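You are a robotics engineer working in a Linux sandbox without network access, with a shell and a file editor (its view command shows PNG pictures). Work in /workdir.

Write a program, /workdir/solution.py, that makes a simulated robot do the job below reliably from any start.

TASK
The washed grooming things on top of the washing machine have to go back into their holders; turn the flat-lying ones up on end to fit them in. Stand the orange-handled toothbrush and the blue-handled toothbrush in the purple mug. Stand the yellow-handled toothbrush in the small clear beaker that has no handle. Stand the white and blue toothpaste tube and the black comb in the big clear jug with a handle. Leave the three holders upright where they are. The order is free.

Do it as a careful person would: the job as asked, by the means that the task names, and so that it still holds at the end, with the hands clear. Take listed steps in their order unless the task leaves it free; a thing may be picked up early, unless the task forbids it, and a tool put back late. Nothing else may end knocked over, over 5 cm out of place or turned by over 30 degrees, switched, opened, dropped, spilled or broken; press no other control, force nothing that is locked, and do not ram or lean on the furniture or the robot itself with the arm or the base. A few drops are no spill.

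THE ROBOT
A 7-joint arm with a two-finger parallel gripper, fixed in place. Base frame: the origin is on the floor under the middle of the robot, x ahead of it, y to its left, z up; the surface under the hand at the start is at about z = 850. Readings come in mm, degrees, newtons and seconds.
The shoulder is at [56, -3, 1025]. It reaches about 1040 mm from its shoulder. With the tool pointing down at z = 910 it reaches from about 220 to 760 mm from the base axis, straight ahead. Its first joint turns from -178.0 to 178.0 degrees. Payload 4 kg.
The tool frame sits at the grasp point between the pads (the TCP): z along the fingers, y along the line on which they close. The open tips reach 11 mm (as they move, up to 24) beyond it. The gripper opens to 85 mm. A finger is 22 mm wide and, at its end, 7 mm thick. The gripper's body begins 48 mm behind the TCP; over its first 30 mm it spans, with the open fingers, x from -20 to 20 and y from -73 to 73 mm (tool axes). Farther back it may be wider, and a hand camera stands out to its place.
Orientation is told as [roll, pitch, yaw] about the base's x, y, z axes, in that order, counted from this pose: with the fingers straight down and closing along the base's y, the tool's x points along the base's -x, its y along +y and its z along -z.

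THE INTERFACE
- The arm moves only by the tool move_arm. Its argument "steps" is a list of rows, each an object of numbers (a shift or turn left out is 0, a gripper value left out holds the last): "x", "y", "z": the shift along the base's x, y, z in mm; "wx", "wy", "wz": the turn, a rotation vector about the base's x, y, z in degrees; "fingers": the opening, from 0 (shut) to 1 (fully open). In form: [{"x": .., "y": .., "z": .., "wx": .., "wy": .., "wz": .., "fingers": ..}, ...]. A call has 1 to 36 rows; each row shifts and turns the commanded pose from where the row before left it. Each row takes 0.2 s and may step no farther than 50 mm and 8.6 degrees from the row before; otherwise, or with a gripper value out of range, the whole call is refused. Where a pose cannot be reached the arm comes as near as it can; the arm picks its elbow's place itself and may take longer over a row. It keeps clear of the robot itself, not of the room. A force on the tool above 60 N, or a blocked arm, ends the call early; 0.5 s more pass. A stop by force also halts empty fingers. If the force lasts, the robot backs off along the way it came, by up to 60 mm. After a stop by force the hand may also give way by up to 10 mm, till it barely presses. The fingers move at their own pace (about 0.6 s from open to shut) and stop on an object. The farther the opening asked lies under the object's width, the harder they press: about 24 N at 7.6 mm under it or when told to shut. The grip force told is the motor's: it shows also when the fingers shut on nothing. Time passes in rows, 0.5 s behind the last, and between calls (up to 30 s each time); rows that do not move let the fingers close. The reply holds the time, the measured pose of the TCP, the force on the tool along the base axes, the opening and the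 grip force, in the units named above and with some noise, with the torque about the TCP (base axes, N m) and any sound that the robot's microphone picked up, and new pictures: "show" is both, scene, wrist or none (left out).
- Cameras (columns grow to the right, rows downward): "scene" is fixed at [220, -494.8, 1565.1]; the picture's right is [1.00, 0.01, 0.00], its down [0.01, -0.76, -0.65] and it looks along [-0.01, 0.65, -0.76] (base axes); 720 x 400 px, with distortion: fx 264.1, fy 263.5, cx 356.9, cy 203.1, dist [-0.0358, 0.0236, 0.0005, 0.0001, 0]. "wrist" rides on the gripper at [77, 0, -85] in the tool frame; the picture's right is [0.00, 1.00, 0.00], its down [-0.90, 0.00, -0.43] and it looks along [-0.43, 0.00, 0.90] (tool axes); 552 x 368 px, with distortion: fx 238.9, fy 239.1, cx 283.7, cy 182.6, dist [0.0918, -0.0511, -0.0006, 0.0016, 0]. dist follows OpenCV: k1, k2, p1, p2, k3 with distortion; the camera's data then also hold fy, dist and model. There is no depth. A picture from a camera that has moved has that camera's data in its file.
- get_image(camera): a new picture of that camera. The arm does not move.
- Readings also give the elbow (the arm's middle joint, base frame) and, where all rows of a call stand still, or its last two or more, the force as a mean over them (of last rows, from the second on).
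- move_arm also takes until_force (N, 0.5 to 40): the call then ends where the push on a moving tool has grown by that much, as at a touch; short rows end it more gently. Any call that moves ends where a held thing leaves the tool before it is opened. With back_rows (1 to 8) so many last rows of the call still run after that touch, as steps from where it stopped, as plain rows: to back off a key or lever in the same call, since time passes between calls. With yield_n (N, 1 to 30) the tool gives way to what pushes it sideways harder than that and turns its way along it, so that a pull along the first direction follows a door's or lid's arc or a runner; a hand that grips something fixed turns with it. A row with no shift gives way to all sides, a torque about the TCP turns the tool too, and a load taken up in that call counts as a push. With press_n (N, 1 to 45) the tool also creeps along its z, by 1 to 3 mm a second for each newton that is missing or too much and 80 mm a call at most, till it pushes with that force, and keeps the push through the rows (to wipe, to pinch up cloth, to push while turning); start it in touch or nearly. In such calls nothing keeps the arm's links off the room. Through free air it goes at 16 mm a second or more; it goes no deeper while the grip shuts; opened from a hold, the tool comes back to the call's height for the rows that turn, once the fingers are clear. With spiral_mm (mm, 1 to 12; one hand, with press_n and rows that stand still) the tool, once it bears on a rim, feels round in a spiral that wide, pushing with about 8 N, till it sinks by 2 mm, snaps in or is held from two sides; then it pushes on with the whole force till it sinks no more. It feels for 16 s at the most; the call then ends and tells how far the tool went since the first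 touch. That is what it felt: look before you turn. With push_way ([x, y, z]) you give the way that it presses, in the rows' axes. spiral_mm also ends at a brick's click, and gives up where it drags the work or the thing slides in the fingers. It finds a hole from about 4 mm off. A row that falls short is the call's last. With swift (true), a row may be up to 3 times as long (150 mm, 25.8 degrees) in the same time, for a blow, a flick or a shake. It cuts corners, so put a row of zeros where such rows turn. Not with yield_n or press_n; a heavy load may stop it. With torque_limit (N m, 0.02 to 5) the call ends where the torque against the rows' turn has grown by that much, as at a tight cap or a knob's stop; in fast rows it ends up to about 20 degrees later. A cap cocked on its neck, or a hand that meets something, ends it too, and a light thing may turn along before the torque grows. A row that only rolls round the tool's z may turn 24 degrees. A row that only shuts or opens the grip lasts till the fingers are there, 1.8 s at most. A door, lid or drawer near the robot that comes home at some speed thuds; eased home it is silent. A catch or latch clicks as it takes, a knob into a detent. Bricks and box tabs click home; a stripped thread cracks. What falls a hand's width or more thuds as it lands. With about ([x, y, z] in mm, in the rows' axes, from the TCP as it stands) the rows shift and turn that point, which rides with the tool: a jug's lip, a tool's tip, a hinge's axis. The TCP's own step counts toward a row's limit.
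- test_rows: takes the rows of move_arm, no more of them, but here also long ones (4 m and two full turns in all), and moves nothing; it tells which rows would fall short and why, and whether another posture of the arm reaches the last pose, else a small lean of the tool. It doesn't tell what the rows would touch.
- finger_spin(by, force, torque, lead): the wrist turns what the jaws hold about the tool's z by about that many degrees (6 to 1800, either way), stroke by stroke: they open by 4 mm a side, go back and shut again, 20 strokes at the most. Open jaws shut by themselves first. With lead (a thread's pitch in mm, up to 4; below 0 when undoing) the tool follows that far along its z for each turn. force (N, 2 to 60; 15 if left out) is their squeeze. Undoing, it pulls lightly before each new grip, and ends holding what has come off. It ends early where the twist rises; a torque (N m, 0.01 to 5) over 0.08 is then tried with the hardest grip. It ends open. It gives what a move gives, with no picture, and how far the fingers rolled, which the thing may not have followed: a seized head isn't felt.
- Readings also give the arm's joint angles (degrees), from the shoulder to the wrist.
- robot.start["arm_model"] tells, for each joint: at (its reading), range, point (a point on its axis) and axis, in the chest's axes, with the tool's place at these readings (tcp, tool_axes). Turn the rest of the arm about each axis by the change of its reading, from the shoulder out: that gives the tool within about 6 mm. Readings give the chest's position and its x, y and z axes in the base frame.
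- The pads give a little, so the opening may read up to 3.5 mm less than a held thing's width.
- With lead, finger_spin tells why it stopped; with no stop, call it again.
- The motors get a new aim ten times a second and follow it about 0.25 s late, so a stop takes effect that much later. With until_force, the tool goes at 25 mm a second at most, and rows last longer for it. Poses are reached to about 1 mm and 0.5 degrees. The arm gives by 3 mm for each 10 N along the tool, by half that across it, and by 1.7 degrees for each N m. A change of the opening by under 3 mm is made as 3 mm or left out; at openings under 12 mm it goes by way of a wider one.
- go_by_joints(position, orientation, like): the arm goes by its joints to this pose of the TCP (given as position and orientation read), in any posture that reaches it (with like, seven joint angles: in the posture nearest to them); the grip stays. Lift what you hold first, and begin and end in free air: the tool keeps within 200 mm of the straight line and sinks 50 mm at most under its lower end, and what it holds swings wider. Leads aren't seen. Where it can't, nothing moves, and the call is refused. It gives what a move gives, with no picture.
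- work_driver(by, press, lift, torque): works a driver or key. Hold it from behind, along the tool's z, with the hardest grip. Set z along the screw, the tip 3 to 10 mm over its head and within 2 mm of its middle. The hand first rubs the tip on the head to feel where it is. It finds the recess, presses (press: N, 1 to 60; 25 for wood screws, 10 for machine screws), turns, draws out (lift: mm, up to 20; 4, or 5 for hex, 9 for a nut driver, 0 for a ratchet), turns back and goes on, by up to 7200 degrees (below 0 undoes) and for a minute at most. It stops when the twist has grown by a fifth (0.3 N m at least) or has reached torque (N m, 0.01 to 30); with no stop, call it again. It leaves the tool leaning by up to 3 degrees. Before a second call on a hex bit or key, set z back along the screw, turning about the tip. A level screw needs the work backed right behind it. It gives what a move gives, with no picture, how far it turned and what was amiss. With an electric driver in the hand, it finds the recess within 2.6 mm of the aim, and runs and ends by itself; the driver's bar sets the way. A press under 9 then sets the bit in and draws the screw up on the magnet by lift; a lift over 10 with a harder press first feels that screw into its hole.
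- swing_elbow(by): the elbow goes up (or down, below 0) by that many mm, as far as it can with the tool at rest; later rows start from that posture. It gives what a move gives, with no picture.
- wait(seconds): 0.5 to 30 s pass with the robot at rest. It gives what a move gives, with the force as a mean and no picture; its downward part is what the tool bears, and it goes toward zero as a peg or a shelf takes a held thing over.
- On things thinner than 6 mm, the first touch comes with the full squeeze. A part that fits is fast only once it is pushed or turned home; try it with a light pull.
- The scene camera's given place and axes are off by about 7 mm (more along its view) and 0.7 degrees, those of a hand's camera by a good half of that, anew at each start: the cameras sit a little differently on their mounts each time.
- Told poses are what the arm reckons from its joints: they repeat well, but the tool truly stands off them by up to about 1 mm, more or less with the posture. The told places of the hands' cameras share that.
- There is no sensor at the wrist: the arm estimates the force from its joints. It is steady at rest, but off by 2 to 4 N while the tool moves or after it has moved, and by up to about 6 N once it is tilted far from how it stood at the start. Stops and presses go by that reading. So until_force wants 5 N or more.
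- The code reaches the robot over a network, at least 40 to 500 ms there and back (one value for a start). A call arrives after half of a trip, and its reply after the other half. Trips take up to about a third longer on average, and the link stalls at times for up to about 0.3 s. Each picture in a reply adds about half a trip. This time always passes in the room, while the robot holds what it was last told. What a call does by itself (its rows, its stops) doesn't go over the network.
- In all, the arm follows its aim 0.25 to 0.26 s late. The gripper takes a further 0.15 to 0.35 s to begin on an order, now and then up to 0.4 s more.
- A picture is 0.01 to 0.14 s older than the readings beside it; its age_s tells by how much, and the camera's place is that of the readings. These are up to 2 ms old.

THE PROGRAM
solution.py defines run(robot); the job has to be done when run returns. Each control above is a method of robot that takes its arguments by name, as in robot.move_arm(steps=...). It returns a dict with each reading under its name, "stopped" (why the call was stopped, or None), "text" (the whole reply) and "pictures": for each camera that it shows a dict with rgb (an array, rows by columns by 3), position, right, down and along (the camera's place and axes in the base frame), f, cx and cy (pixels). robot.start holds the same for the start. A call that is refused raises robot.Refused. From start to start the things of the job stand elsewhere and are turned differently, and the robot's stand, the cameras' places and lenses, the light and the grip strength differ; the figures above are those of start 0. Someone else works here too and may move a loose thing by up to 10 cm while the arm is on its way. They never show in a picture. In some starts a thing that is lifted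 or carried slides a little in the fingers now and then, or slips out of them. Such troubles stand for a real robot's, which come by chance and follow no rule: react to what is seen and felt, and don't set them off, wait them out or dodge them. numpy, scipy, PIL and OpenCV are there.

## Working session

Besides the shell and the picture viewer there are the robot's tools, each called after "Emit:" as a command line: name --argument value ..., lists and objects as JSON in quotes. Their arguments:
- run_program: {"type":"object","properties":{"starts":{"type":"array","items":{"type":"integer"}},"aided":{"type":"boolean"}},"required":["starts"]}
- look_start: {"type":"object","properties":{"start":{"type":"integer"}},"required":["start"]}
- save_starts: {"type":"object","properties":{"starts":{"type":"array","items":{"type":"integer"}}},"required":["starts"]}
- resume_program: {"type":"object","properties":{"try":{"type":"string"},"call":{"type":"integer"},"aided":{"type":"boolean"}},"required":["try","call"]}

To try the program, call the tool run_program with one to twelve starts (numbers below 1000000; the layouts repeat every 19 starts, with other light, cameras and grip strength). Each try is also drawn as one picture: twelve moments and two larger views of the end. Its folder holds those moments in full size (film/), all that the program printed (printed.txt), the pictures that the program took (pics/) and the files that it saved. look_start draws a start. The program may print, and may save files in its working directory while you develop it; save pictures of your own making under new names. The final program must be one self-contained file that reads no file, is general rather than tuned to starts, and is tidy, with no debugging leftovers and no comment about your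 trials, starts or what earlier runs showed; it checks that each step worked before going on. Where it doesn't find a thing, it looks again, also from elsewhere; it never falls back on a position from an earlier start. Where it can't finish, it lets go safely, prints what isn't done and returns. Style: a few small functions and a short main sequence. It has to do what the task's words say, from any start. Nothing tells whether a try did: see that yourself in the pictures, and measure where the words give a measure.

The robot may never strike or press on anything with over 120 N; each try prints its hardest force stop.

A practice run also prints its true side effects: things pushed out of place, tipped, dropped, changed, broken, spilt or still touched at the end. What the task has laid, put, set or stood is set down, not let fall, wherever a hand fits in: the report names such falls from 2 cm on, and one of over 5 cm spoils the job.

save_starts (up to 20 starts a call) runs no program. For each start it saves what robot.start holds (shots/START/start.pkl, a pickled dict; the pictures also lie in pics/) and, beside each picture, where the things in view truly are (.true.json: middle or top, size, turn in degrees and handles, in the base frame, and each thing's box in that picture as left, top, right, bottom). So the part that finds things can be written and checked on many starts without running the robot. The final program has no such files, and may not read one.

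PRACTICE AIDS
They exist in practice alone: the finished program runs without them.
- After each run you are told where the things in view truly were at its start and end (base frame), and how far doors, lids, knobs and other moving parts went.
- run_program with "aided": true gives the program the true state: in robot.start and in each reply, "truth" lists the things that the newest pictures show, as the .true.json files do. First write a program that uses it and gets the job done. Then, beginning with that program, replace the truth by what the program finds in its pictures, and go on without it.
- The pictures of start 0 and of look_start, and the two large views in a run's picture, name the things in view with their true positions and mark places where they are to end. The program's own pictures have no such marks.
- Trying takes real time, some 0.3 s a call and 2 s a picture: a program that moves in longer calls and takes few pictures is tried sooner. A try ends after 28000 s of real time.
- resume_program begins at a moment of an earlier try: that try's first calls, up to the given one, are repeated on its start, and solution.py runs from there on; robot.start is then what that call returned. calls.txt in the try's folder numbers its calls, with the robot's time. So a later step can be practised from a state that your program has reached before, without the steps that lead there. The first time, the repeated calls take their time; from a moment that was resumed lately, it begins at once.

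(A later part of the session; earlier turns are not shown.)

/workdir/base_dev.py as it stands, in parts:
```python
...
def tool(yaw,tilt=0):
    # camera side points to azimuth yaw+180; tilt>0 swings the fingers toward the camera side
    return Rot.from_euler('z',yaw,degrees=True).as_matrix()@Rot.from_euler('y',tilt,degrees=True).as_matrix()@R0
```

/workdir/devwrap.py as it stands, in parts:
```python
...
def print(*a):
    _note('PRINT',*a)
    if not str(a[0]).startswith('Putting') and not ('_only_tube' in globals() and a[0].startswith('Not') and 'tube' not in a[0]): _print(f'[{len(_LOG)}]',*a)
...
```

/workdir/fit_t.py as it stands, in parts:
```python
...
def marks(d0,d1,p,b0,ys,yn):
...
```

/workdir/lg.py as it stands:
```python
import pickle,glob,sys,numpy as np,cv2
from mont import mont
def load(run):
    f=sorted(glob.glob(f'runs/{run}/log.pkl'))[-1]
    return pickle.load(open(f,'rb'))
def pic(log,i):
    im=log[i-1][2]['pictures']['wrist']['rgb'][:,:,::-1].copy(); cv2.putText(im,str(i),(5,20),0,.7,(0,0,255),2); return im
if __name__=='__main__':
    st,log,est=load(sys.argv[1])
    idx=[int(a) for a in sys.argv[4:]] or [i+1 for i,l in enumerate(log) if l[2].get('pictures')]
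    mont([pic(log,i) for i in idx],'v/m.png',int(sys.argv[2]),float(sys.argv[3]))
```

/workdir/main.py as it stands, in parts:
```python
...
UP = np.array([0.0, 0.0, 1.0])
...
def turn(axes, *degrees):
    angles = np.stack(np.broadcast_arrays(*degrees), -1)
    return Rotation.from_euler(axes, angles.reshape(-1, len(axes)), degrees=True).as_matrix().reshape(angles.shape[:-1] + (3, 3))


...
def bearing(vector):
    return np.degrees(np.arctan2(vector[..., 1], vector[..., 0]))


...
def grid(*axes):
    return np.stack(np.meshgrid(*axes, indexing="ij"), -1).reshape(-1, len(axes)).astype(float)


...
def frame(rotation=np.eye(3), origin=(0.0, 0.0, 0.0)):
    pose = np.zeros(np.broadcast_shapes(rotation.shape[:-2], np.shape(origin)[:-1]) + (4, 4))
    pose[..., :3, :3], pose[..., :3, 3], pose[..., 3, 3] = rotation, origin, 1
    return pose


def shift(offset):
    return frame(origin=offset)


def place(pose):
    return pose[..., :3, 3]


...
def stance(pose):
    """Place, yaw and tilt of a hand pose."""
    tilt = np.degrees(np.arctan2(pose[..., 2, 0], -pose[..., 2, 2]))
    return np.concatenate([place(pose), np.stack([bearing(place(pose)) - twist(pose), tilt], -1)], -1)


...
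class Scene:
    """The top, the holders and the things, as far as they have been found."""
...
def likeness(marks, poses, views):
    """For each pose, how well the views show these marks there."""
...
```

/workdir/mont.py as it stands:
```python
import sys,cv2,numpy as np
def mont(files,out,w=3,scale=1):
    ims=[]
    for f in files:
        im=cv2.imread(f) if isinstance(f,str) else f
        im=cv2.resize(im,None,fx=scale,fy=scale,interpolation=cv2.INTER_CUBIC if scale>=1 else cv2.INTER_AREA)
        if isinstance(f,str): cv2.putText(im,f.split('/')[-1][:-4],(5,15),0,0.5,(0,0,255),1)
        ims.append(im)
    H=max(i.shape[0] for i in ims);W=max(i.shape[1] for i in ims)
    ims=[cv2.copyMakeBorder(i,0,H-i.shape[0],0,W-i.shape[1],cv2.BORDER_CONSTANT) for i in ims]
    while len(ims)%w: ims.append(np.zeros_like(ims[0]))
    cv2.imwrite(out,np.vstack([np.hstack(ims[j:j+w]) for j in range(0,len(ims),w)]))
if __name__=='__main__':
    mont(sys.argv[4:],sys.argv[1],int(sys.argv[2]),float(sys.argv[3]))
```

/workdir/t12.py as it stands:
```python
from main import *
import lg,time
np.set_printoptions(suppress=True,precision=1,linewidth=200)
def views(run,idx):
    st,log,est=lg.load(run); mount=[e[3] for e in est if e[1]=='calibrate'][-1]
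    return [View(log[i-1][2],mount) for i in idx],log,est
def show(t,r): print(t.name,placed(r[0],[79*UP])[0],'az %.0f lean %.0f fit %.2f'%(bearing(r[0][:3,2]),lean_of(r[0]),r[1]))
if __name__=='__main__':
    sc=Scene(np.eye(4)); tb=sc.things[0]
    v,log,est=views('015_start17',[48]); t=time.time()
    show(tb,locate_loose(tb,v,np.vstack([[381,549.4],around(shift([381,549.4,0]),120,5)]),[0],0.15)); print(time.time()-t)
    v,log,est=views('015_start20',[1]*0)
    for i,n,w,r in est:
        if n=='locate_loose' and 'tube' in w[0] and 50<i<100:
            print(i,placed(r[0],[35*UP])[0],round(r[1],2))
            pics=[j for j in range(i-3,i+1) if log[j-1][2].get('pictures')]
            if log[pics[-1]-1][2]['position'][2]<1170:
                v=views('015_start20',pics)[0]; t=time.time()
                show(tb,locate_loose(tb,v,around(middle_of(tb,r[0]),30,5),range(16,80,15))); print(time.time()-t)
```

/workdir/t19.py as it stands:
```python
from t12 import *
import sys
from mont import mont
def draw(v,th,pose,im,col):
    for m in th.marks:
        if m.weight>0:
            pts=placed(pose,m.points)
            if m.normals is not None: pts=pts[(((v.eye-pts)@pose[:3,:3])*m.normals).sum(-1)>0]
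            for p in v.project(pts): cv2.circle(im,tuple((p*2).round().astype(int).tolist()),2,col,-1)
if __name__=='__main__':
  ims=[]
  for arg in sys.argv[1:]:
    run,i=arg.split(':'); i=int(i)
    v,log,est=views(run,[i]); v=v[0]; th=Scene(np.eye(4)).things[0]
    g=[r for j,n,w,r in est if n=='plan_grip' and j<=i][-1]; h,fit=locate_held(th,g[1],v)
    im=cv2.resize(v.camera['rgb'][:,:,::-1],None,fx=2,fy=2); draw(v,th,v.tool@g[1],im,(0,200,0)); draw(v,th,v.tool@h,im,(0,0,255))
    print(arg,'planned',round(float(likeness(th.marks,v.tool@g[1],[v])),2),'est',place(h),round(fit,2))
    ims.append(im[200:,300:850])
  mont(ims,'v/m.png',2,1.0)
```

```bash
cd /workdir && python3 sl.py 026_start{28,23,24,4,6,11}; python3 tr.py 026_start24 42 49 | cut -c1-150; echo ...; python3 tr.py 026_start24 78 88 | cut -c1-150; grep -h "locate_held\|plan_grip" runs/026_start24/dbg.txt | tail -n +4 | cut -c1-120 | grep -B1 held; python3 t19.py 026_start24:88 026_start24:131
```

```text
026_start28 mint paste tube w40 22s
026_start23 mint paste tube w41 21s
026_start24 mint paste tube w40 7s; mint paste tube w38 7s; mint paste tube w40 7s; mint paste tube w13 20s
026_start4 mint paste tube w41 19s
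026_start6 mint paste tube w41 20s
026_start11 mint paste tube w41 20s
42 mv 3 t 121.2 [ 540.4 523.3 1034.2 -19. -65.3] F [0.6, 2.0, -3.2] w 77.9 f 0.1 
43 loose tube <[550.1 521.8 850. ] z-az 0 lean 0 x-az -31> 0.44 
43 plan_grip tube hand [539.7 524.8 985.1 -16.2 -65. ] held [117.8 0. 66.9] open 78 
44 mv 1 t 124.1 [ 539.1 524.8 1030.8 -16. -64.8] F [0.6, 2.0, -2.0] w 77.9 f 0.0 
45 mv 12 t 127.2 [539.5 524.9 984.5 -16.1 -64.8] F [0.8, 2.6, -1.4] w 77.9 f 0.0 
46 mv 1 t 128.6 [539.4 524.8 984.6 -16. -64.7] F [0.7, 2.4, -1.3] w 45.2 f 0.2 
47 mv 1 t 130.0 [539.2 524.8 985. -16. -64.7] F [0.4, 2.6, -0.5] w 38.9 f 25.1 
48 mv 1 t 131.0 [539.2 524.8 984.8 -16. -65.2] F [0.5, 2.7, -1.8] w 55.4 f 0.1 
49 mv 3 t 132.4 [509.1 532.9 999.6 -16.1 -65.2] F [1.6, 1.7, -3.7] w 55.4 f 0.0 
49 PRINT Setback: the fingers missed it.
...
78 mv 1 t 212.6 [ 540. 524.7 1089.1 -19.7 -65. ] F [-0.7, 2.5, -3.4] w 78.5 f 0.0 
79 mv 3 t 213.9 [ 540.6 523.8 1035.1 -19.7 -65.2] F [-0.4, 2.0, -1.3] w 78.5 f 0.0 
80 loose tube <[550.8 522. 850. ] z-az 151 lean 0 x-az 151> 0.44 
80 plan_grip tube hand [540.5 525.6 985.1 -19. -65. ] held [117.8 0. 66.9] open 78 
81 mv 1 t 217.4 [ 540.6 524.7 1030.1 -19.1 -65.1] F [0.5, 3.0, -2.6] w 78.5 f 0.0 
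82 mv 12 t 220.5 [541. 526.4 984.2 -19.2 -65.1] F [0.2, 2.8, -1.9] w 78.5 f 0.1 
83 mv 1 t 222.0 [540.9 526.3 984.3 -18.7 -65. ] F [0.0, 2.3, -1.1] w 45.2 f 0.0 
84 mv 1 t 223.5 [540.8 526.3 984.6 -18.7 -65. ] F [-0.2, 2.6, -0.6] w 42.9 f 4.7 
85 mv 1 t 225.9 [540.6 526.6 984.8 -18.6 -65. ] F [-0.3, 2.4, -0.7] w 40.3 f 5.9 
86 mv 1 t 227.3 [540.6 526.6 984.9 -18.7 -65. ] F [-0.2, 2.7, -0.6] w 39.9 f 19.1 
87 mv 5 t 229.0 [ 540.6 526.3 1024.6 -18.7 -65. ] F [0.2, 2.6, -6.0] w 39.9 f 19.3 
87     TRUE tube [553, 521, 969] y60 t1
88 held tube <[105.5 0.2 108.6] z-az -180 lean 133 x-az 0> 0.61 
88 PRINT Setback: it slid in the fingers.
[80 278s] plan_grip toothpaste tube hand [540.5 525.6 985.1 -19.  -65. ] held [117.8   0.   66.9] open 78 (0.5s)
[88 299s] locate_held toothpaste tube <[105.5   0.2 108.6] z-az -180 lean 133 x-az 0> 0.61 (0.3s)
[118 394s] plan_grip toothpaste tube hand [540.3 522.9 985.1 -16.5 -65. ] held [117.8   0.   66.9] open 78 (0.3s)
[122 411s] plan_grip toothpaste tube hand [540.  524.7 985.1 -15.7 -65. ] held [117.8   0.   66.9] open 78 (0.3s)
[131 434s] locate_held toothpaste tube <[105.    1.2 107.9] z-az -179 lean 133 x-az 0> 0.58 (0.1s)
[161 530s] plan_grip toothpaste tube hand [540.9 522.4 985.1 -15.6 -65. ] held [117.8   0.   66.9] open 78 (0.5s)
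[165 555s] plan_grip toothpaste tube hand [540.7 524.6 985.1 -18.5 -65. ] held [117.8   0.   66.9] open 78 (0.5s)
[173 574s] locate_held toothpaste tube <[105.7   2.4 109.5] z-az -179 lean 133 x-az -179> 0.60 (0.2s)
[203 683s] plan_grip toothpaste tube hand [ 548.2  512.4  988.5 -295.9  -45. ] held [ 91.9   0.  103.9] open 60 (0.5s)
[208 716s] plan_grip toothpaste tube hand [ 548.5  511.7  988.5 -295.7  -45. ] held [ 91.9  -0.  103.9] open 60 (0.3s)
[225 748s] locate_held toothpaste tube <[ 89.8   0.3 101.8] z-az -180 lean 135 x-az -90> 0.30 (0.1s)
[227 758s] locate_held toothpaste tube <[ 89.8   0.7 101.8] z-az -180 lean 135 x-az -90> 0.27 (0.1s)
026_start24:88 planned 0.47 est [105.5   0.2 108.6] 0.61
026_start24:131 planned 0.33 est [105.    1.2 107.9] 0.58
```

View /workdir/v/m.png

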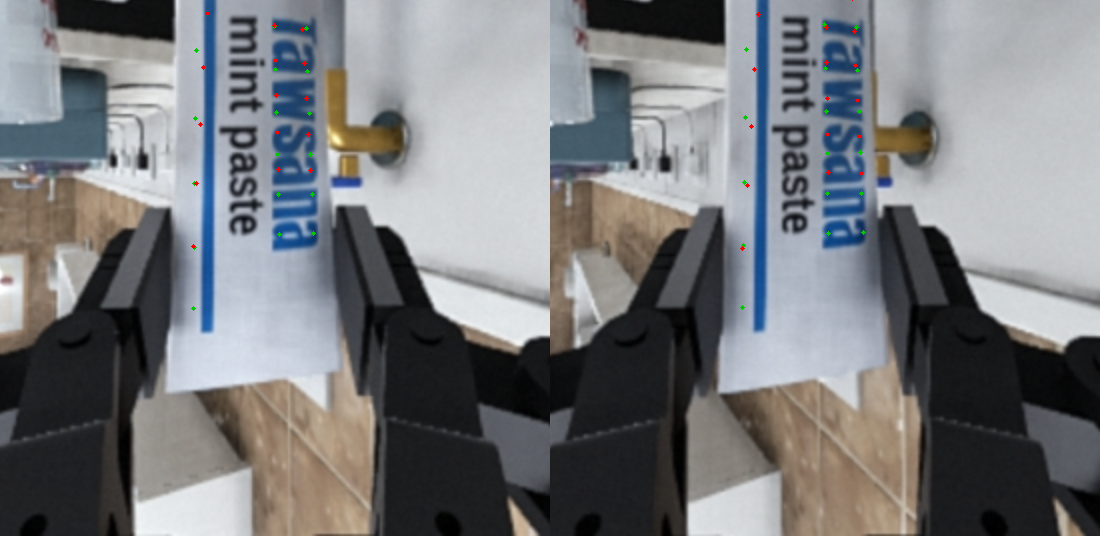

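```bash
cd /workdir && cat > t21.py <<'E'
from t19 import *
import glob
th=Scene(np.eye(4)).things[0]
for run in ['026_start28','026_start23','026_start24','026_start4','026_start6','026_start11','022_start16','022_start20','022_start13','023_start24','023_start29','023_start17']:
    st,log,est=lg.load(run)
    for i in [j for j,n,w,r in est if n=='locate_held' and 'tube' in w[0]][:2]:
        v=views(run,[i])[0][0]; T=[t for t in log[i-1][2]['truth'] if 'paste' in t['name']]
        if not T or T[0]['tilt']>3: continue
        T=T[0]; P=frame(turn('z',T['yaw']+90.),np.array(T['centre'])-79*UP)
        g=[r for j,n,w,r in est if n=='plan_grip' and j<=i][-1]
        Q=v.tool@g[1]; 
        p=grid(np.arange(0.8,1.06,0.025),np.arange(-3,3.1,0.5),[-10,-5,0,5,10])
        S=np.tile(np.eye(4),(len(p),1,1)); S[:,1,1]=p[:,0]
        sc=likeness(th.marks[2:],P@shift(np.outer(p[:,1],[0,1,0]))@frame(turn('z',p[:,2]))@S,[v])
        print(run,i,'tilt %.0f w %.1f'%(stance(v.tool)[4],v.opening),'true-plan',(place(P)-place(Q))@Q[:3,:3],'%.0f'%((bearing(P[:3,0])-bearing(Q[:3,0])+90)%180-90),'scale,dy,roll',p[sc.argmax()].round(3).tolist(),'%.2f'%sc.max(),'unscaled %.2f'%sc[abs(p[:,0]-1)<.01].max())
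E
python3 t21.py
```

```text
026_start28 51 tilt -45 w 40.0 true-plan [-2.5 -1.  -1.6] -4 scale,dy,roll [0.875, -3.0, 10.0] 0.40 unscaled 0.29
026_start23 47 tilt -45 w 40.8 true-plan [ 1.3  1.5 -0.8] -7 scale,dy,roll [0.925, 3.0, 0.0] 0.37 unscaled 0.33
026_start24 88 tilt -65 w 39.9 true-plan [-2.3  0.2  0.8] -11 scale,dy,roll [0.925, -2.0, 10.0] 0.41 unscaled 0.33
026_start24 131 tilt -65 w 38.3 true-plan [-4.2  0.3  0.6] -16 scale,dy,roll [0.9, -1.0, 10.0] 0.42 unscaled 0.33
026_start4 46 tilt -45 w 41.1 true-plan [ 0.4 -0.3 -0.2] -4 scale,dy,roll [0.9, -2.5, 10.0] 0.46 unscaled 0.36
026_start6 60 tilt -45 w 41.3 true-plan [-2.8  0.8  0.5] 0 scale,dy,roll [0.9, -1.5, 0.0] 0.37 unscaled 0.30
026_start11 46 tilt -45 w 41.2 true-plan [-0.3 -1.1  0.1] 4 scale,dy,roll [0.925, -3.0, -5.0] 0.34 unscaled 0.31
022_start16 47 tilt -45 w 40.0 true-plan [ 1.5 -1.3  0.2] -2 scale,dy,roll [0.875, 2.0, 0.0] 0.47 unscaled 0.34
022_start20 48 tilt -55 w 39.9 true-plan [ 5.7  0.5 -0.4] 7 scale,dy,roll [0.925, 1.0, -10.0] 0.44 unscaled 0.37
022_start20 50 tilt -55 w 39.9 true-plan [ 5.9  0.9 -0.8] 6 scale,dy,roll [0.925, 0.5, -5.0] 0.41 unscaled 0.36
022_start13 42 tilt -55 w 40.0 true-plan [-3.4 -0.6 -0.4] -6 scale,dy,roll [0.875, -1.0, 10.0] 0.45 unscaled 0.36
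022_start13 44 tilt -55 w 40.0 true-plan [-2.2 -0.2 -0.1] -7 scale,dy,roll [0.9, 0.0, 0.0] 0.41 unscaled 0.33
023_start24 48 tilt -65 w 35.6 true-plan [-4.4 -0.2 -1.2] -10 scale,dy,roll [0.825, -1.0, 10.0] 0.41 unscaled 0.29
023_start24 91 tilt -65 w 35.3 true-plan [-2.  -0.2 -1.8] -13 scale,dy,roll [0.8, -2.0, 10.0] 0.42 unscaled 0.25
023_start29 43 tilt -45 w 40.8 true-plan [-0.9 -0.7 -0.9] 9 scale,dy,roll [0.925, -1.5, 5.0] 0.48 unscaled 0.42
023_start29 87 tilt -45 w 40.8 true-plan [-2.1  0.5 -0.4] 12 scale,dy,roll [0.9, -0.5, 0.0] 0.48 unscaled 0.42
023_start17 53 tilt -55 w 39.6 true-plan [ 3.7  0.9 -0.6] 6 scale,dy,roll [0.9, 3.0, 5.0] 0.35 unscaled 0.29
023_start17 97 tilt -45 w 39.6 true-plan [ 0.3 -1.4 -0.3] -8 scale,dy,roll [0.875, 3.0, 5.0] 0.33 unscaled 0.28
```

```bash
cd /workdir && ls && wc -l main.py && sed -n 1,400p main.py
```

```text
a.txt
b.txt
base_dev.py
cal.py
crop.py
dev_drop.py
dev_grip.py
dev_hold.py
dev_only.py
dev_tube.py
devwrap.py
ds.py
ed.py
ev.py
evh.py
evt.py
fit_t.py
he.pkl
he.py
he2.py
he3.py
ih.py
lay.py
learn.py
learn2.py
lg.py
main.py
main_v1.py
main_v2.py
main_v3.py
main_v4.py
main_v5.py
mk.sh
mont.py
mv.py
off.py
ortho.py
p5.py
p6.py
per.py
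pics
pl.py
rs.py
runs
shots
sl.py
solution.py
start0
t1.py
t10.py
t11.py
t12.py
t13.py
t14.py
t15.py
t16.py
t17.py
t18.py
t19.py
t2.py
t20.py
t21.py
t3.py
t4.py
t5.py
t6.py
t7.py
t8.py
t9.py
tab.py
tr.py
truths.pkl
tt.py
tv.py
unroll.py
v
1138 main.py
"""Stand the toothbrushes, the toothpaste tube and the comb in their holders on the washing machine.

Everything is found with the hand camera, by fitting simple models to its pictures.
Lengths are in mm and angles in degrees. Poses are 4 x 4 matrices, or stacks of them.
"""
from contextlib import suppress
from dataclasses import dataclass

import cv2
import numpy as np
from scipy.ndimage import distance_transform_edt, map_coordinates
from scipy.optimize import least_squares
from scipy.spatial.transform import Rotation

TOP = 850.0                                 # height of the washing machine's top
TOP_SIZE = np.array([535.0, 596.0])         # its depth and width
FLOOR = 4.0                                 # thickness of a holder's bottom
SHOULDER = np.array([58.0, 0.0, 1025.0])
UPPER_ARM, FOREARM, HAND = 421.0, 314.0, 310.0
CAMERA = np.array([77.0, 0.0, -85.0])       # in the tool frame
PINCH = np.array([-3.0, 0.0, 18.0])         # where a thing sits between the pads, in the tool frame
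OPEN = 85.0
SPREAD = 16.0                               # how far the fingers part to let go
PLAIN = 0.5                                 # the fit from which a thing needs no closer look
UP = np.array([0.0, 0.0, 1.0])


class Setback(Exception):
    """A step did not work out."""


# ---------------------------------------------------------------- geometry

def turn(axes, *degrees):
    angles = np.stack(np.broadcast_arrays(*degrees), -1)
    return Rotation.from_euler(axes, angles.reshape(-1, len(axes)), degrees=True).as_matrix().reshape(angles.shape[:-1] + (3, 3))


def toward(degrees):
    return np.stack([np.cos(np.radians(degrees)), np.sin(np.radians(degrees)), np.zeros_like(degrees)], -1)


def bearing(vector):
    return np.degrees(np.arctan2(vector[..., 1], vector[..., 0]))


def length(vector):
    return np.linalg.norm(vector, axis=-1)


def grid(*axes):
    return np.stack(np.meshgrid(*axes, indexing="ij"), -1).reshape(-1, len(axes)).astype(float)


def disc(radius, step):
    offsets = grid(*[np.arange(-(radius // step), radius // step + 1) * step] * 2)
    return offsets[length(offsets) <= radius]


def frame(rotation=np.eye(3), origin=(0.0, 0.0, 0.0)):
    pose = np.zeros(np.broadcast_shapes(rotation.shape[:-2], np.shape(origin)[:-1]) + (4, 4))
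    pose[..., :3, :3], pose[..., :3, 3], pose[..., 3, 3] = rotation, origin, 1
    return pose


def shift(offset):
    return frame(origin=offset)


def place(pose):
    return pose[..., :3, 3]


def placed(pose, points):
    return np.asarray(points) @ np.swapaxes(pose[..., :3, :3], -1, -2) + pose[..., None, :3, 3]


def raised(pose, height):
    return shift(np.multiply.outer(height, UP)) @ pose


def on_top(xy):
    return np.c_[xy[:, :2], np.full(len(xy), TOP)]


def flat_poses(p):
    """Poses on the top, from rows of x, y and yaw."""
    return frame(turn("z", p[:, 2]), on_top(p))


def around(pose, radius, step):
    return place(pose)[:2] + disc(radius, step)


def lean_of(pose):
    return np.degrees(np.arccos(np.clip(pose[2, 2], -1, 1)))


def close(a, b, mm, degrees):
    angle = np.degrees(Rotation.from_matrix(a[:3, :3] @ b[:3, :3].T).magnitude())
    return length(place(a) - place(b)) < mm and angle < degrees


def facing(yaw, tilt):
    """The hand's axes. The camera is on the side away from the yaw; a tilt below 0 swings it under the hand."""
    return turn("ZY", yaw, np.add(tilt, 180))


def twist(pose):
    """How far the hand is turned clockwise from facing away from the base. The last joint cannot pass 0 or 360."""
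    return (bearing(place(pose)) + 90 - bearing(pose[..., :3, 1])) % 360


def stance(pose):
    """Place, yaw and tilt of a hand pose."""
    tilt = np.degrees(np.arctan2(pose[..., 2, 0], -pose[..., 2, 2]))
    return np.concatenate([place(pose), np.stack([bearing(place(pose)) - twist(pose), tilt], -1)], -1)


def best_fit(score, seeds, steps, keep=12):
    """The parameters with the best score, and that score: the best seeds are refined in ever smaller steps."""
    values = np.concatenate([score(part) for part in np.array_split(seeds, len(seeds) // 2000 + 1)])
    best = seeds[np.argsort(-values)[:keep]]
    moves = grid(*[[0, -step, step] if step else [0] for step in steps])
    for scale in 0.7 ** np.arange(7):
        tries = best[:, None] + moves * scale
        values = score(tries.reshape(-1, len(steps))).reshape(len(best), -1)
        best = tries[np.arange(len(best)), values.argmax(1)]
    return best[values.max(1).argmax()], values.max()


# ---------------------------------------------------------------- pictures

def ramp(value, low, high):
    return np.clip((value - low) / (high - low), 0, 1)


def tool_pose(reply):
    return frame(turn("xyz", *reply["orientation"]) @ facing(0, 0), reply["position"])


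def tip_reach(opening):
    """How far the fingertips stand beyond the TCP."""
    return np.interp(opening, [0, 30, 45, 65, 85], [24, 23.7, 22, 18, 11])


def colour_layers(rgb):
    """How well each pixel fits each colour, from 0 to 1, after balancing on the white top."""
    rgb = rgb.astype(np.float32) + 1
    grey = rgb.mean(2)
    white = (np.ptp(rgb, axis=2) < 0.3 * grey) & (grey >= np.percentile(grey, 70))
    rgb = cv2.GaussianBlur(rgb / np.median(rgb[white], axis=0), (0, 0), 0.8)
    grey = rgb.mean(2)
    r, g, b = np.moveaxis(rgb / (rgb.max(2, keepdims=True) + 0.1), 2, 0)
    return {"grey": grey,
            "light": ramp(grey, 0.65, 1.15),
            "black": ramp(rgb.max(2), 0.8, 0.3),
            "orange": ramp(np.minimum(r - g, 0.7 * (r - b)), 0.08, 0.45),
            "yellow": ramp(g - b - np.abs(r - g), 0.05, 0.55),
            "blue": ramp(b - r, 0.05, 0.55),
            "purple": ramp(np.minimum(r, b) - g, 0.03, 0.2)}


class View:
    """A picture of the hand camera, with its place and its colour layers."""

    def __init__(self, reply, mount):
        self.camera, self.tool, self.opening = reply["pictures"]["wrist"], tool_pose(reply), reply["width"]
        self.layers = colour_layers(self.camera["rgb"])
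        self.set_mount(mount)

    def set_mount(self, mount):
        """Shift and roll the camera from its told place."""
        axes = np.array([self.camera[name] for name in ("right", "down", "along")]).T
        self.eye, self.axes = self.camera["position"] + axes @ mount[:3], axes @ turn("z", mount[3])
        tips = grid([11], [-self.opening / 2, self.opening / 2], [tip_reach(self.opening)])
        self.tips = self.project(placed(self.tool, tips))

    def project(self, points):
        x, y, z = np.moveaxis((points - self.eye) @ self.axes, -1, 0)
        x, y = np.clip(x / np.maximum(z, 1), -1.4, 1.4), np.clip(y / np.maximum(z, 1), -1, 1)
        k1, k2, p1, p2 = self.camera["dist"][:4]
        r2 = x * x + y * y
        gain = 1 + k1 * r2 + k2 * r2 * r2
        u = x * gain + 2 * p1 * x * y + p2 * (r2 + 2 * x * x)
        v = y * gain + 2 * p2 * x * y + p1 * (r2 + 2 * y * y)
        return np.stack([u * self.camera["f"] + self.camera["cx"], v * self.camera["fy"] + self.camera["cy"]], -1)

    def shows(self, pixels):
        """Which pixels lie in the picture and are not covered by the fingers."""
        u, v = np.moveaxis(pixels, -1, 0)
        rows, columns = self.layers["grey"].shape
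        (left, row), (right, _) = self.tips
        beside_fingers = (v < row) | ((u > left + 8) & (u < right - 8) & (v < row + 100))
        return beside_fingers & (u > 2) & (u < columns - 3) & (v > 2) & (v < rows - 3)

    def read(self, layer, pixels):
        return map_coordinates(self.layers[layer], [pixels[..., 1], pixels[..., 0]], order=1)


def calibrate(views):
    """The camera's offset on its mount, from the outline of the open fingertips."""
    view, y = views[0], views[0].opening / 2
    grey = np.max([v.camera["rgb"] for v in views], 0).mean(2)
    grey = cv2.resize(grey, None, fx=3, fy=3, interpolation=cv2.INTER_CUBIC)
    dark = grey < 0.55 * np.percentile(grey[len(grey) // 2:], 70)
    gap = (distance_transform_edt(~dark) - distance_transform_edt(dark) + dark - 0.5) / 3
    edges = [([7, y + 1.5, 11], [7, y + 5, 11]), ([0, y, 11], [-8, y, 11]), ([-12, y, 0], [-12, y, -22])]
    outline = np.vstack([np.linspace(a, b, 6) * [1, side, 1] for a, b in edges for side in (1, -1)])

    def misfit(mount):
        view.set_mount(mount)
        return map_coordinates(gap, view.project(placed(view.tool, outline)).T[::-1] * 3 + 1, order=1)

    limit = np.array([18, 18, 18, 2])
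    fits = [least_squares(misfit, seed, bounds=(-limit, limit), loss="soft_l1", f_scale=0.5)
            for seed in grid([-4, 4], [-4, 4], [-4, 4], [0])]
    return min(fits, key=lambda fit: fit.cost).x


# ---------------------------------------------------------------- models

@dataclass
class Mark:
    """Points of a thing that should (weight above 0) or should not show a colour."""
    layer: str
    weight: float
    points: np.ndarray
    normals: np.ndarray = None

    def above(self, height):
        kept = self.points[:, 2] > height
        return Mark(self.layer, self.weight, self.points[kept], None if self.normals is None else self.normals[kept])


@dataclass(eq=False)
class Holder:
    """A cup with the radii of its base and rim. Its frame stands on the top, with x toward any handle."""
    name: str
    base: float
    rim: float
    height: float
    least_fit: float        # the fit from which it counts as seen
    purple: bool = False
    handle: np.ndarray = None
    pose: np.ndarray = None
    views: list = None      # the last close pictures of it

    @property
    def body(self):
        rings = [(self.rim, self.height - 2), ((self.rim + self.base) / 2, self.height / 2), (self.base, FLOOR)]
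        wall = np.vstack([(radius - 1) * toward(np.arange(0, 360, 10)) + z * UP for radius, z in rings])
        return np.vstack([balls(wall, 2)] + ([] if self.handle is None else [balls(self.handle, 8)]))


@dataclass(eq=False)
class Thing:
    """A grooming thing. Its frame has the origin at its foot, z along it and y across its broad side."""
    name: str
    holder: Holder
    marks: list
    body: np.ndarray
    middle: float           # how far from its foot the part is by which it is found
    girth: float            # the height of its foot when it lies
    rests: list             # its lean when it lies, and 0 if it can also stand
    least_fit: float        # the fit from which it counts as seen on the top
    faint_fit: float        # the fit that will do where it is partly hidden, in a holder or in the hand
    grip_at: float          # how far from its foot it is taken when it lies
    grip_tilt: float
    width: float
    lean: float             # how it should lean when it is let go
    reversible: bool = False
    soft: bool = False
    pose: np.ndarray = None
    views: list = None
    stowed: bool = False
    tries: int = 0
    grasps: tuple = ()      # where the hand has gone for it before


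@dataclass
class Grip:
    hand: np.ndarray
    held: np.ndarray        # the thing's pose in the tool frame
    opening: float          # the opening to come with
    cost: float
    makeshift: bool = False  # good only for setting the thing down in a better way


def balls(centres, radius):
    """Bodies are sets of balls: rows of x, y, z and radius."""
    return np.c_[centres, np.broadcast_to(radius, len(centres))]


def brush(colour, holder):
    handle, neck = np.linspace(12, 88, 8), np.linspace(106, 140, 5)
    marks = [Mark(colour, 0.7, grid([0], [-2, 2], handle)), Mark(colour, -0.7, grid([0], [-9, 9], handle)),
             Mark(colour, 0.3, grid([0], [0], [3, 6, 93, 96])), Mark(colour, -0.3, grid([0], [0], [-5, -2, 100, 103])),
             Mark("light", 0.3, grid([0], [0], neck)), Mark("light", -0.3, grid([0], [-8, 8], neck)),
             Mark("blue", 0.5, grid([0], [-8, 0, 8], [162, 171, 180]))]
    axis = grid([0], [0], np.linspace(5, 177, 22))
    body = balls(axis, np.interp(axis[:, 2], [100, 145, 165], [5.5, 4, 10]))
    return Thing(f"{colour} toothbrush", holder, marks, body, middle=50, girth=6, rests=[90],
                 least_fit=0.5, faint_fit=0.4, grip_at=126, grip_tilt=30, width=10, lean=15)


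def comb(holder):
    along, across = np.linspace(8, 152, 14), [-12, -4, 4, 12]
    marks = [Mark("black", 0.3, grid([0], [-6, 6], along)), Mark("black", -0.3, grid([0], [-24, 24], along)),
             Mark("black", 0.4, grid([0], [-14, 14], along)), Mark("black", -0.4, grid([0], [-18, 18], along)),
             Mark("black", 0.3, grid([0], across, [2, 5, 155, 158])),
             Mark("black", -0.3, grid([0], across, [-5, -2, 162, 165]))]
    body = balls(grid([0], [-13, 0, 13], np.linspace(3, 157, 16)), 3)
    return Thing("comb", holder, marks, body, middle=80, girth=2.5, rests=[90],
                 least_fit=0.33, faint_fit=0.26, grip_at=140, grip_tilt=40, width=32, lean=6, reversible=True)


def tube(holder):
    def section(z):
        share = ramp(z, 20, 158)
        return 15.7 - 14.7 * share ** 1.7, 15.5 + 9 * share

    def on_faces(weight, *patches):
        angle, z = np.vstack([grid(*patch) for patch in patches]).T
        (x, y, _), (depth, breadth) = toward(angle).T, section(z)
        points, normals = np.c_[x * depth, y * breadth, z], np.c_[x * breadth, y * depth, 0.1 * x * breadth]
        normals /= length(normals)[:, None]
        return Mark("blue", weight, np.r_[points, points * [-1, -1, 1]], np.r_[normals, normals * [-1, -1, 1]])

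    band, name, stripe = [-52, -35, -12, 12, 35, 52], np.linspace(80, 124, 6), np.linspace(56, 141, 7)
    marks = [on_faces(0.6, (band, [25, 43])), on_faces(-0.6, (band, [16, 51.5]), ([-81, 81], [26.5, 41.5])),
             on_faces(0.7, ([-36, -14], name), ([37], stripe)),
             on_faces(-0.7, ([-56, 3, 22, 54], name), ([-36, -14, 10], [69, 135, 150]))]
    centres = grid([0], [-1, 0, 1], np.linspace(17, 155, 13))
    depth, breadth = section(centres[:, 2])
    centres[:, 1] *= breadth - depth
    return Thing("toothpaste tube", holder, marks, balls(centres, depth + 1), middle=35, girth=18, rests=[95, 0],
                 least_fit=0.32, faint_fit=0.035, grip_at=130, grip_tilt=30, width=42, lean=0, soft=True)


def hand_body(opening):
    y, tip = opening / 2, tip_reach(opening)
    finger = np.array([[6, y + 3, tip - 5, 5], [-6, y + 3, tip - 5, 5], [6, y + 4, tip - 15, 6], [-6, y + 4, tip - 15, 6],
                       [0, y + 6, tip - 28, 12], [0, y + 16, tip - 46, 16], [0, 0.6 * y + 12, -45, 21],
                       [0, 0.5 * y + 36, -52, 18], [0, 0.25 * y + 46, -75, 19], [0, 18, -90, 32], [55, 25, -148, 27]])
    middle = [[83, 0, -98, 22], [55, 0, -110, 22], [-42, 0, -110, 24], [0, 0, -120, 44], [0, 0, -170, 48], [0, 0, -220, 48]]
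    return np.vstack([finger, finger * [1, -1, 1, 1], middle])


def moved(body, pose):
    return balls(placed(pose, body[:, :3]), body[:, 3])


class Scene:
    """The top, the holders and the things, as far as they have been found."""

    def __init__(self, top):
        handle = np.array([[54, 0, 116], [64, 0, 113], [75, 0, 109], [84, 0, 100], [87, 0, 88],
                           [87, 0, 76], [86, 0, 64], [80, 0, 52], [68, 0, 45], [55, 0, 41]])
        mug = Holder("mug", 30, 37, 88, least_fit=0.7, purple=True)
        jug = Holder("jug", 40, 46.5, 125, least_fit=0.25, handle=handle)
        beaker = Holder("beaker", 26.5, 32.5, 85, least_fit=0.235)
        self.holders = [mug, jug, beaker]
        self.things = [tube(jug), comb(jug), brush("blue", mug), brush("orange", mug), brush("yellow", beaker)]
        self.top, self.surveys = top, 0
        self.clutter = np.zeros((0, 4))     # a body for whatever else stands on the top

    def found(self):
        return [item for item in self.holders + self.things if item.pose is not None]

    def obstacles(self, but=None):
        return np.vstack([self.clutter] + [moved(item.body, item.pose) for item in self.found() if item is not but])

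    def free_places(self, item, spot, radius):
        """The places on the top around a spot that nothing but the item is known to take up."""
        places, taken = around(spot, radius, 5), []
        places = places[(abs(placed(np.linalg.inv(self.top), on_top(places))[:, :2]) < TOP_SIZE / 2).all(1)]
        for other in self.found():
            if other is not item and isinstance(other, Holder):
                taken.append([*place(other.pose), other.rim])
            elif other is not item and not other.stowed:
                taken.extend(moved(other.body, other.pose))
        for x, y, _, size in taken:
            places = places[length(places - [x, y]) > size + (item.base if isinstance(item, Holder) else 12)]
        return np.vstack([place(spot)[:2], places])

    def ceiling(self):
        """The height above which the hand and its load are clear of everything."""
        return max((self.obstacles() @ [0, 0, 1, 1]).max(initial=0), TOP + 125) + 25

    def low_ceiling(self, load):
        """The height above which only the obstacles are in the way, with room left for small unknown things."""
        lost = [item for item in self.holders + self.things if item.pose is None and item is not load]
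        return self.ceiling() if lost else TOP + 50

    def hazard(self, points):
        """How bad it would be to lose a load over these points: worst near the top's edges and what stands on it."""
        gaps = [(TOP_SIZE / 2 - abs(((points - place(self.top)) @ self.top[:3, :3])[..., :2])).min(-1)]
        gaps += [length((points - place(holder.pose))[..., :2]) - holder.rim for holder in self.holders if holder.pose is not None]
        gaps += [length(points[..., None, :2] - self.clutter[:, :2]).min(-1, initial=500)]
```

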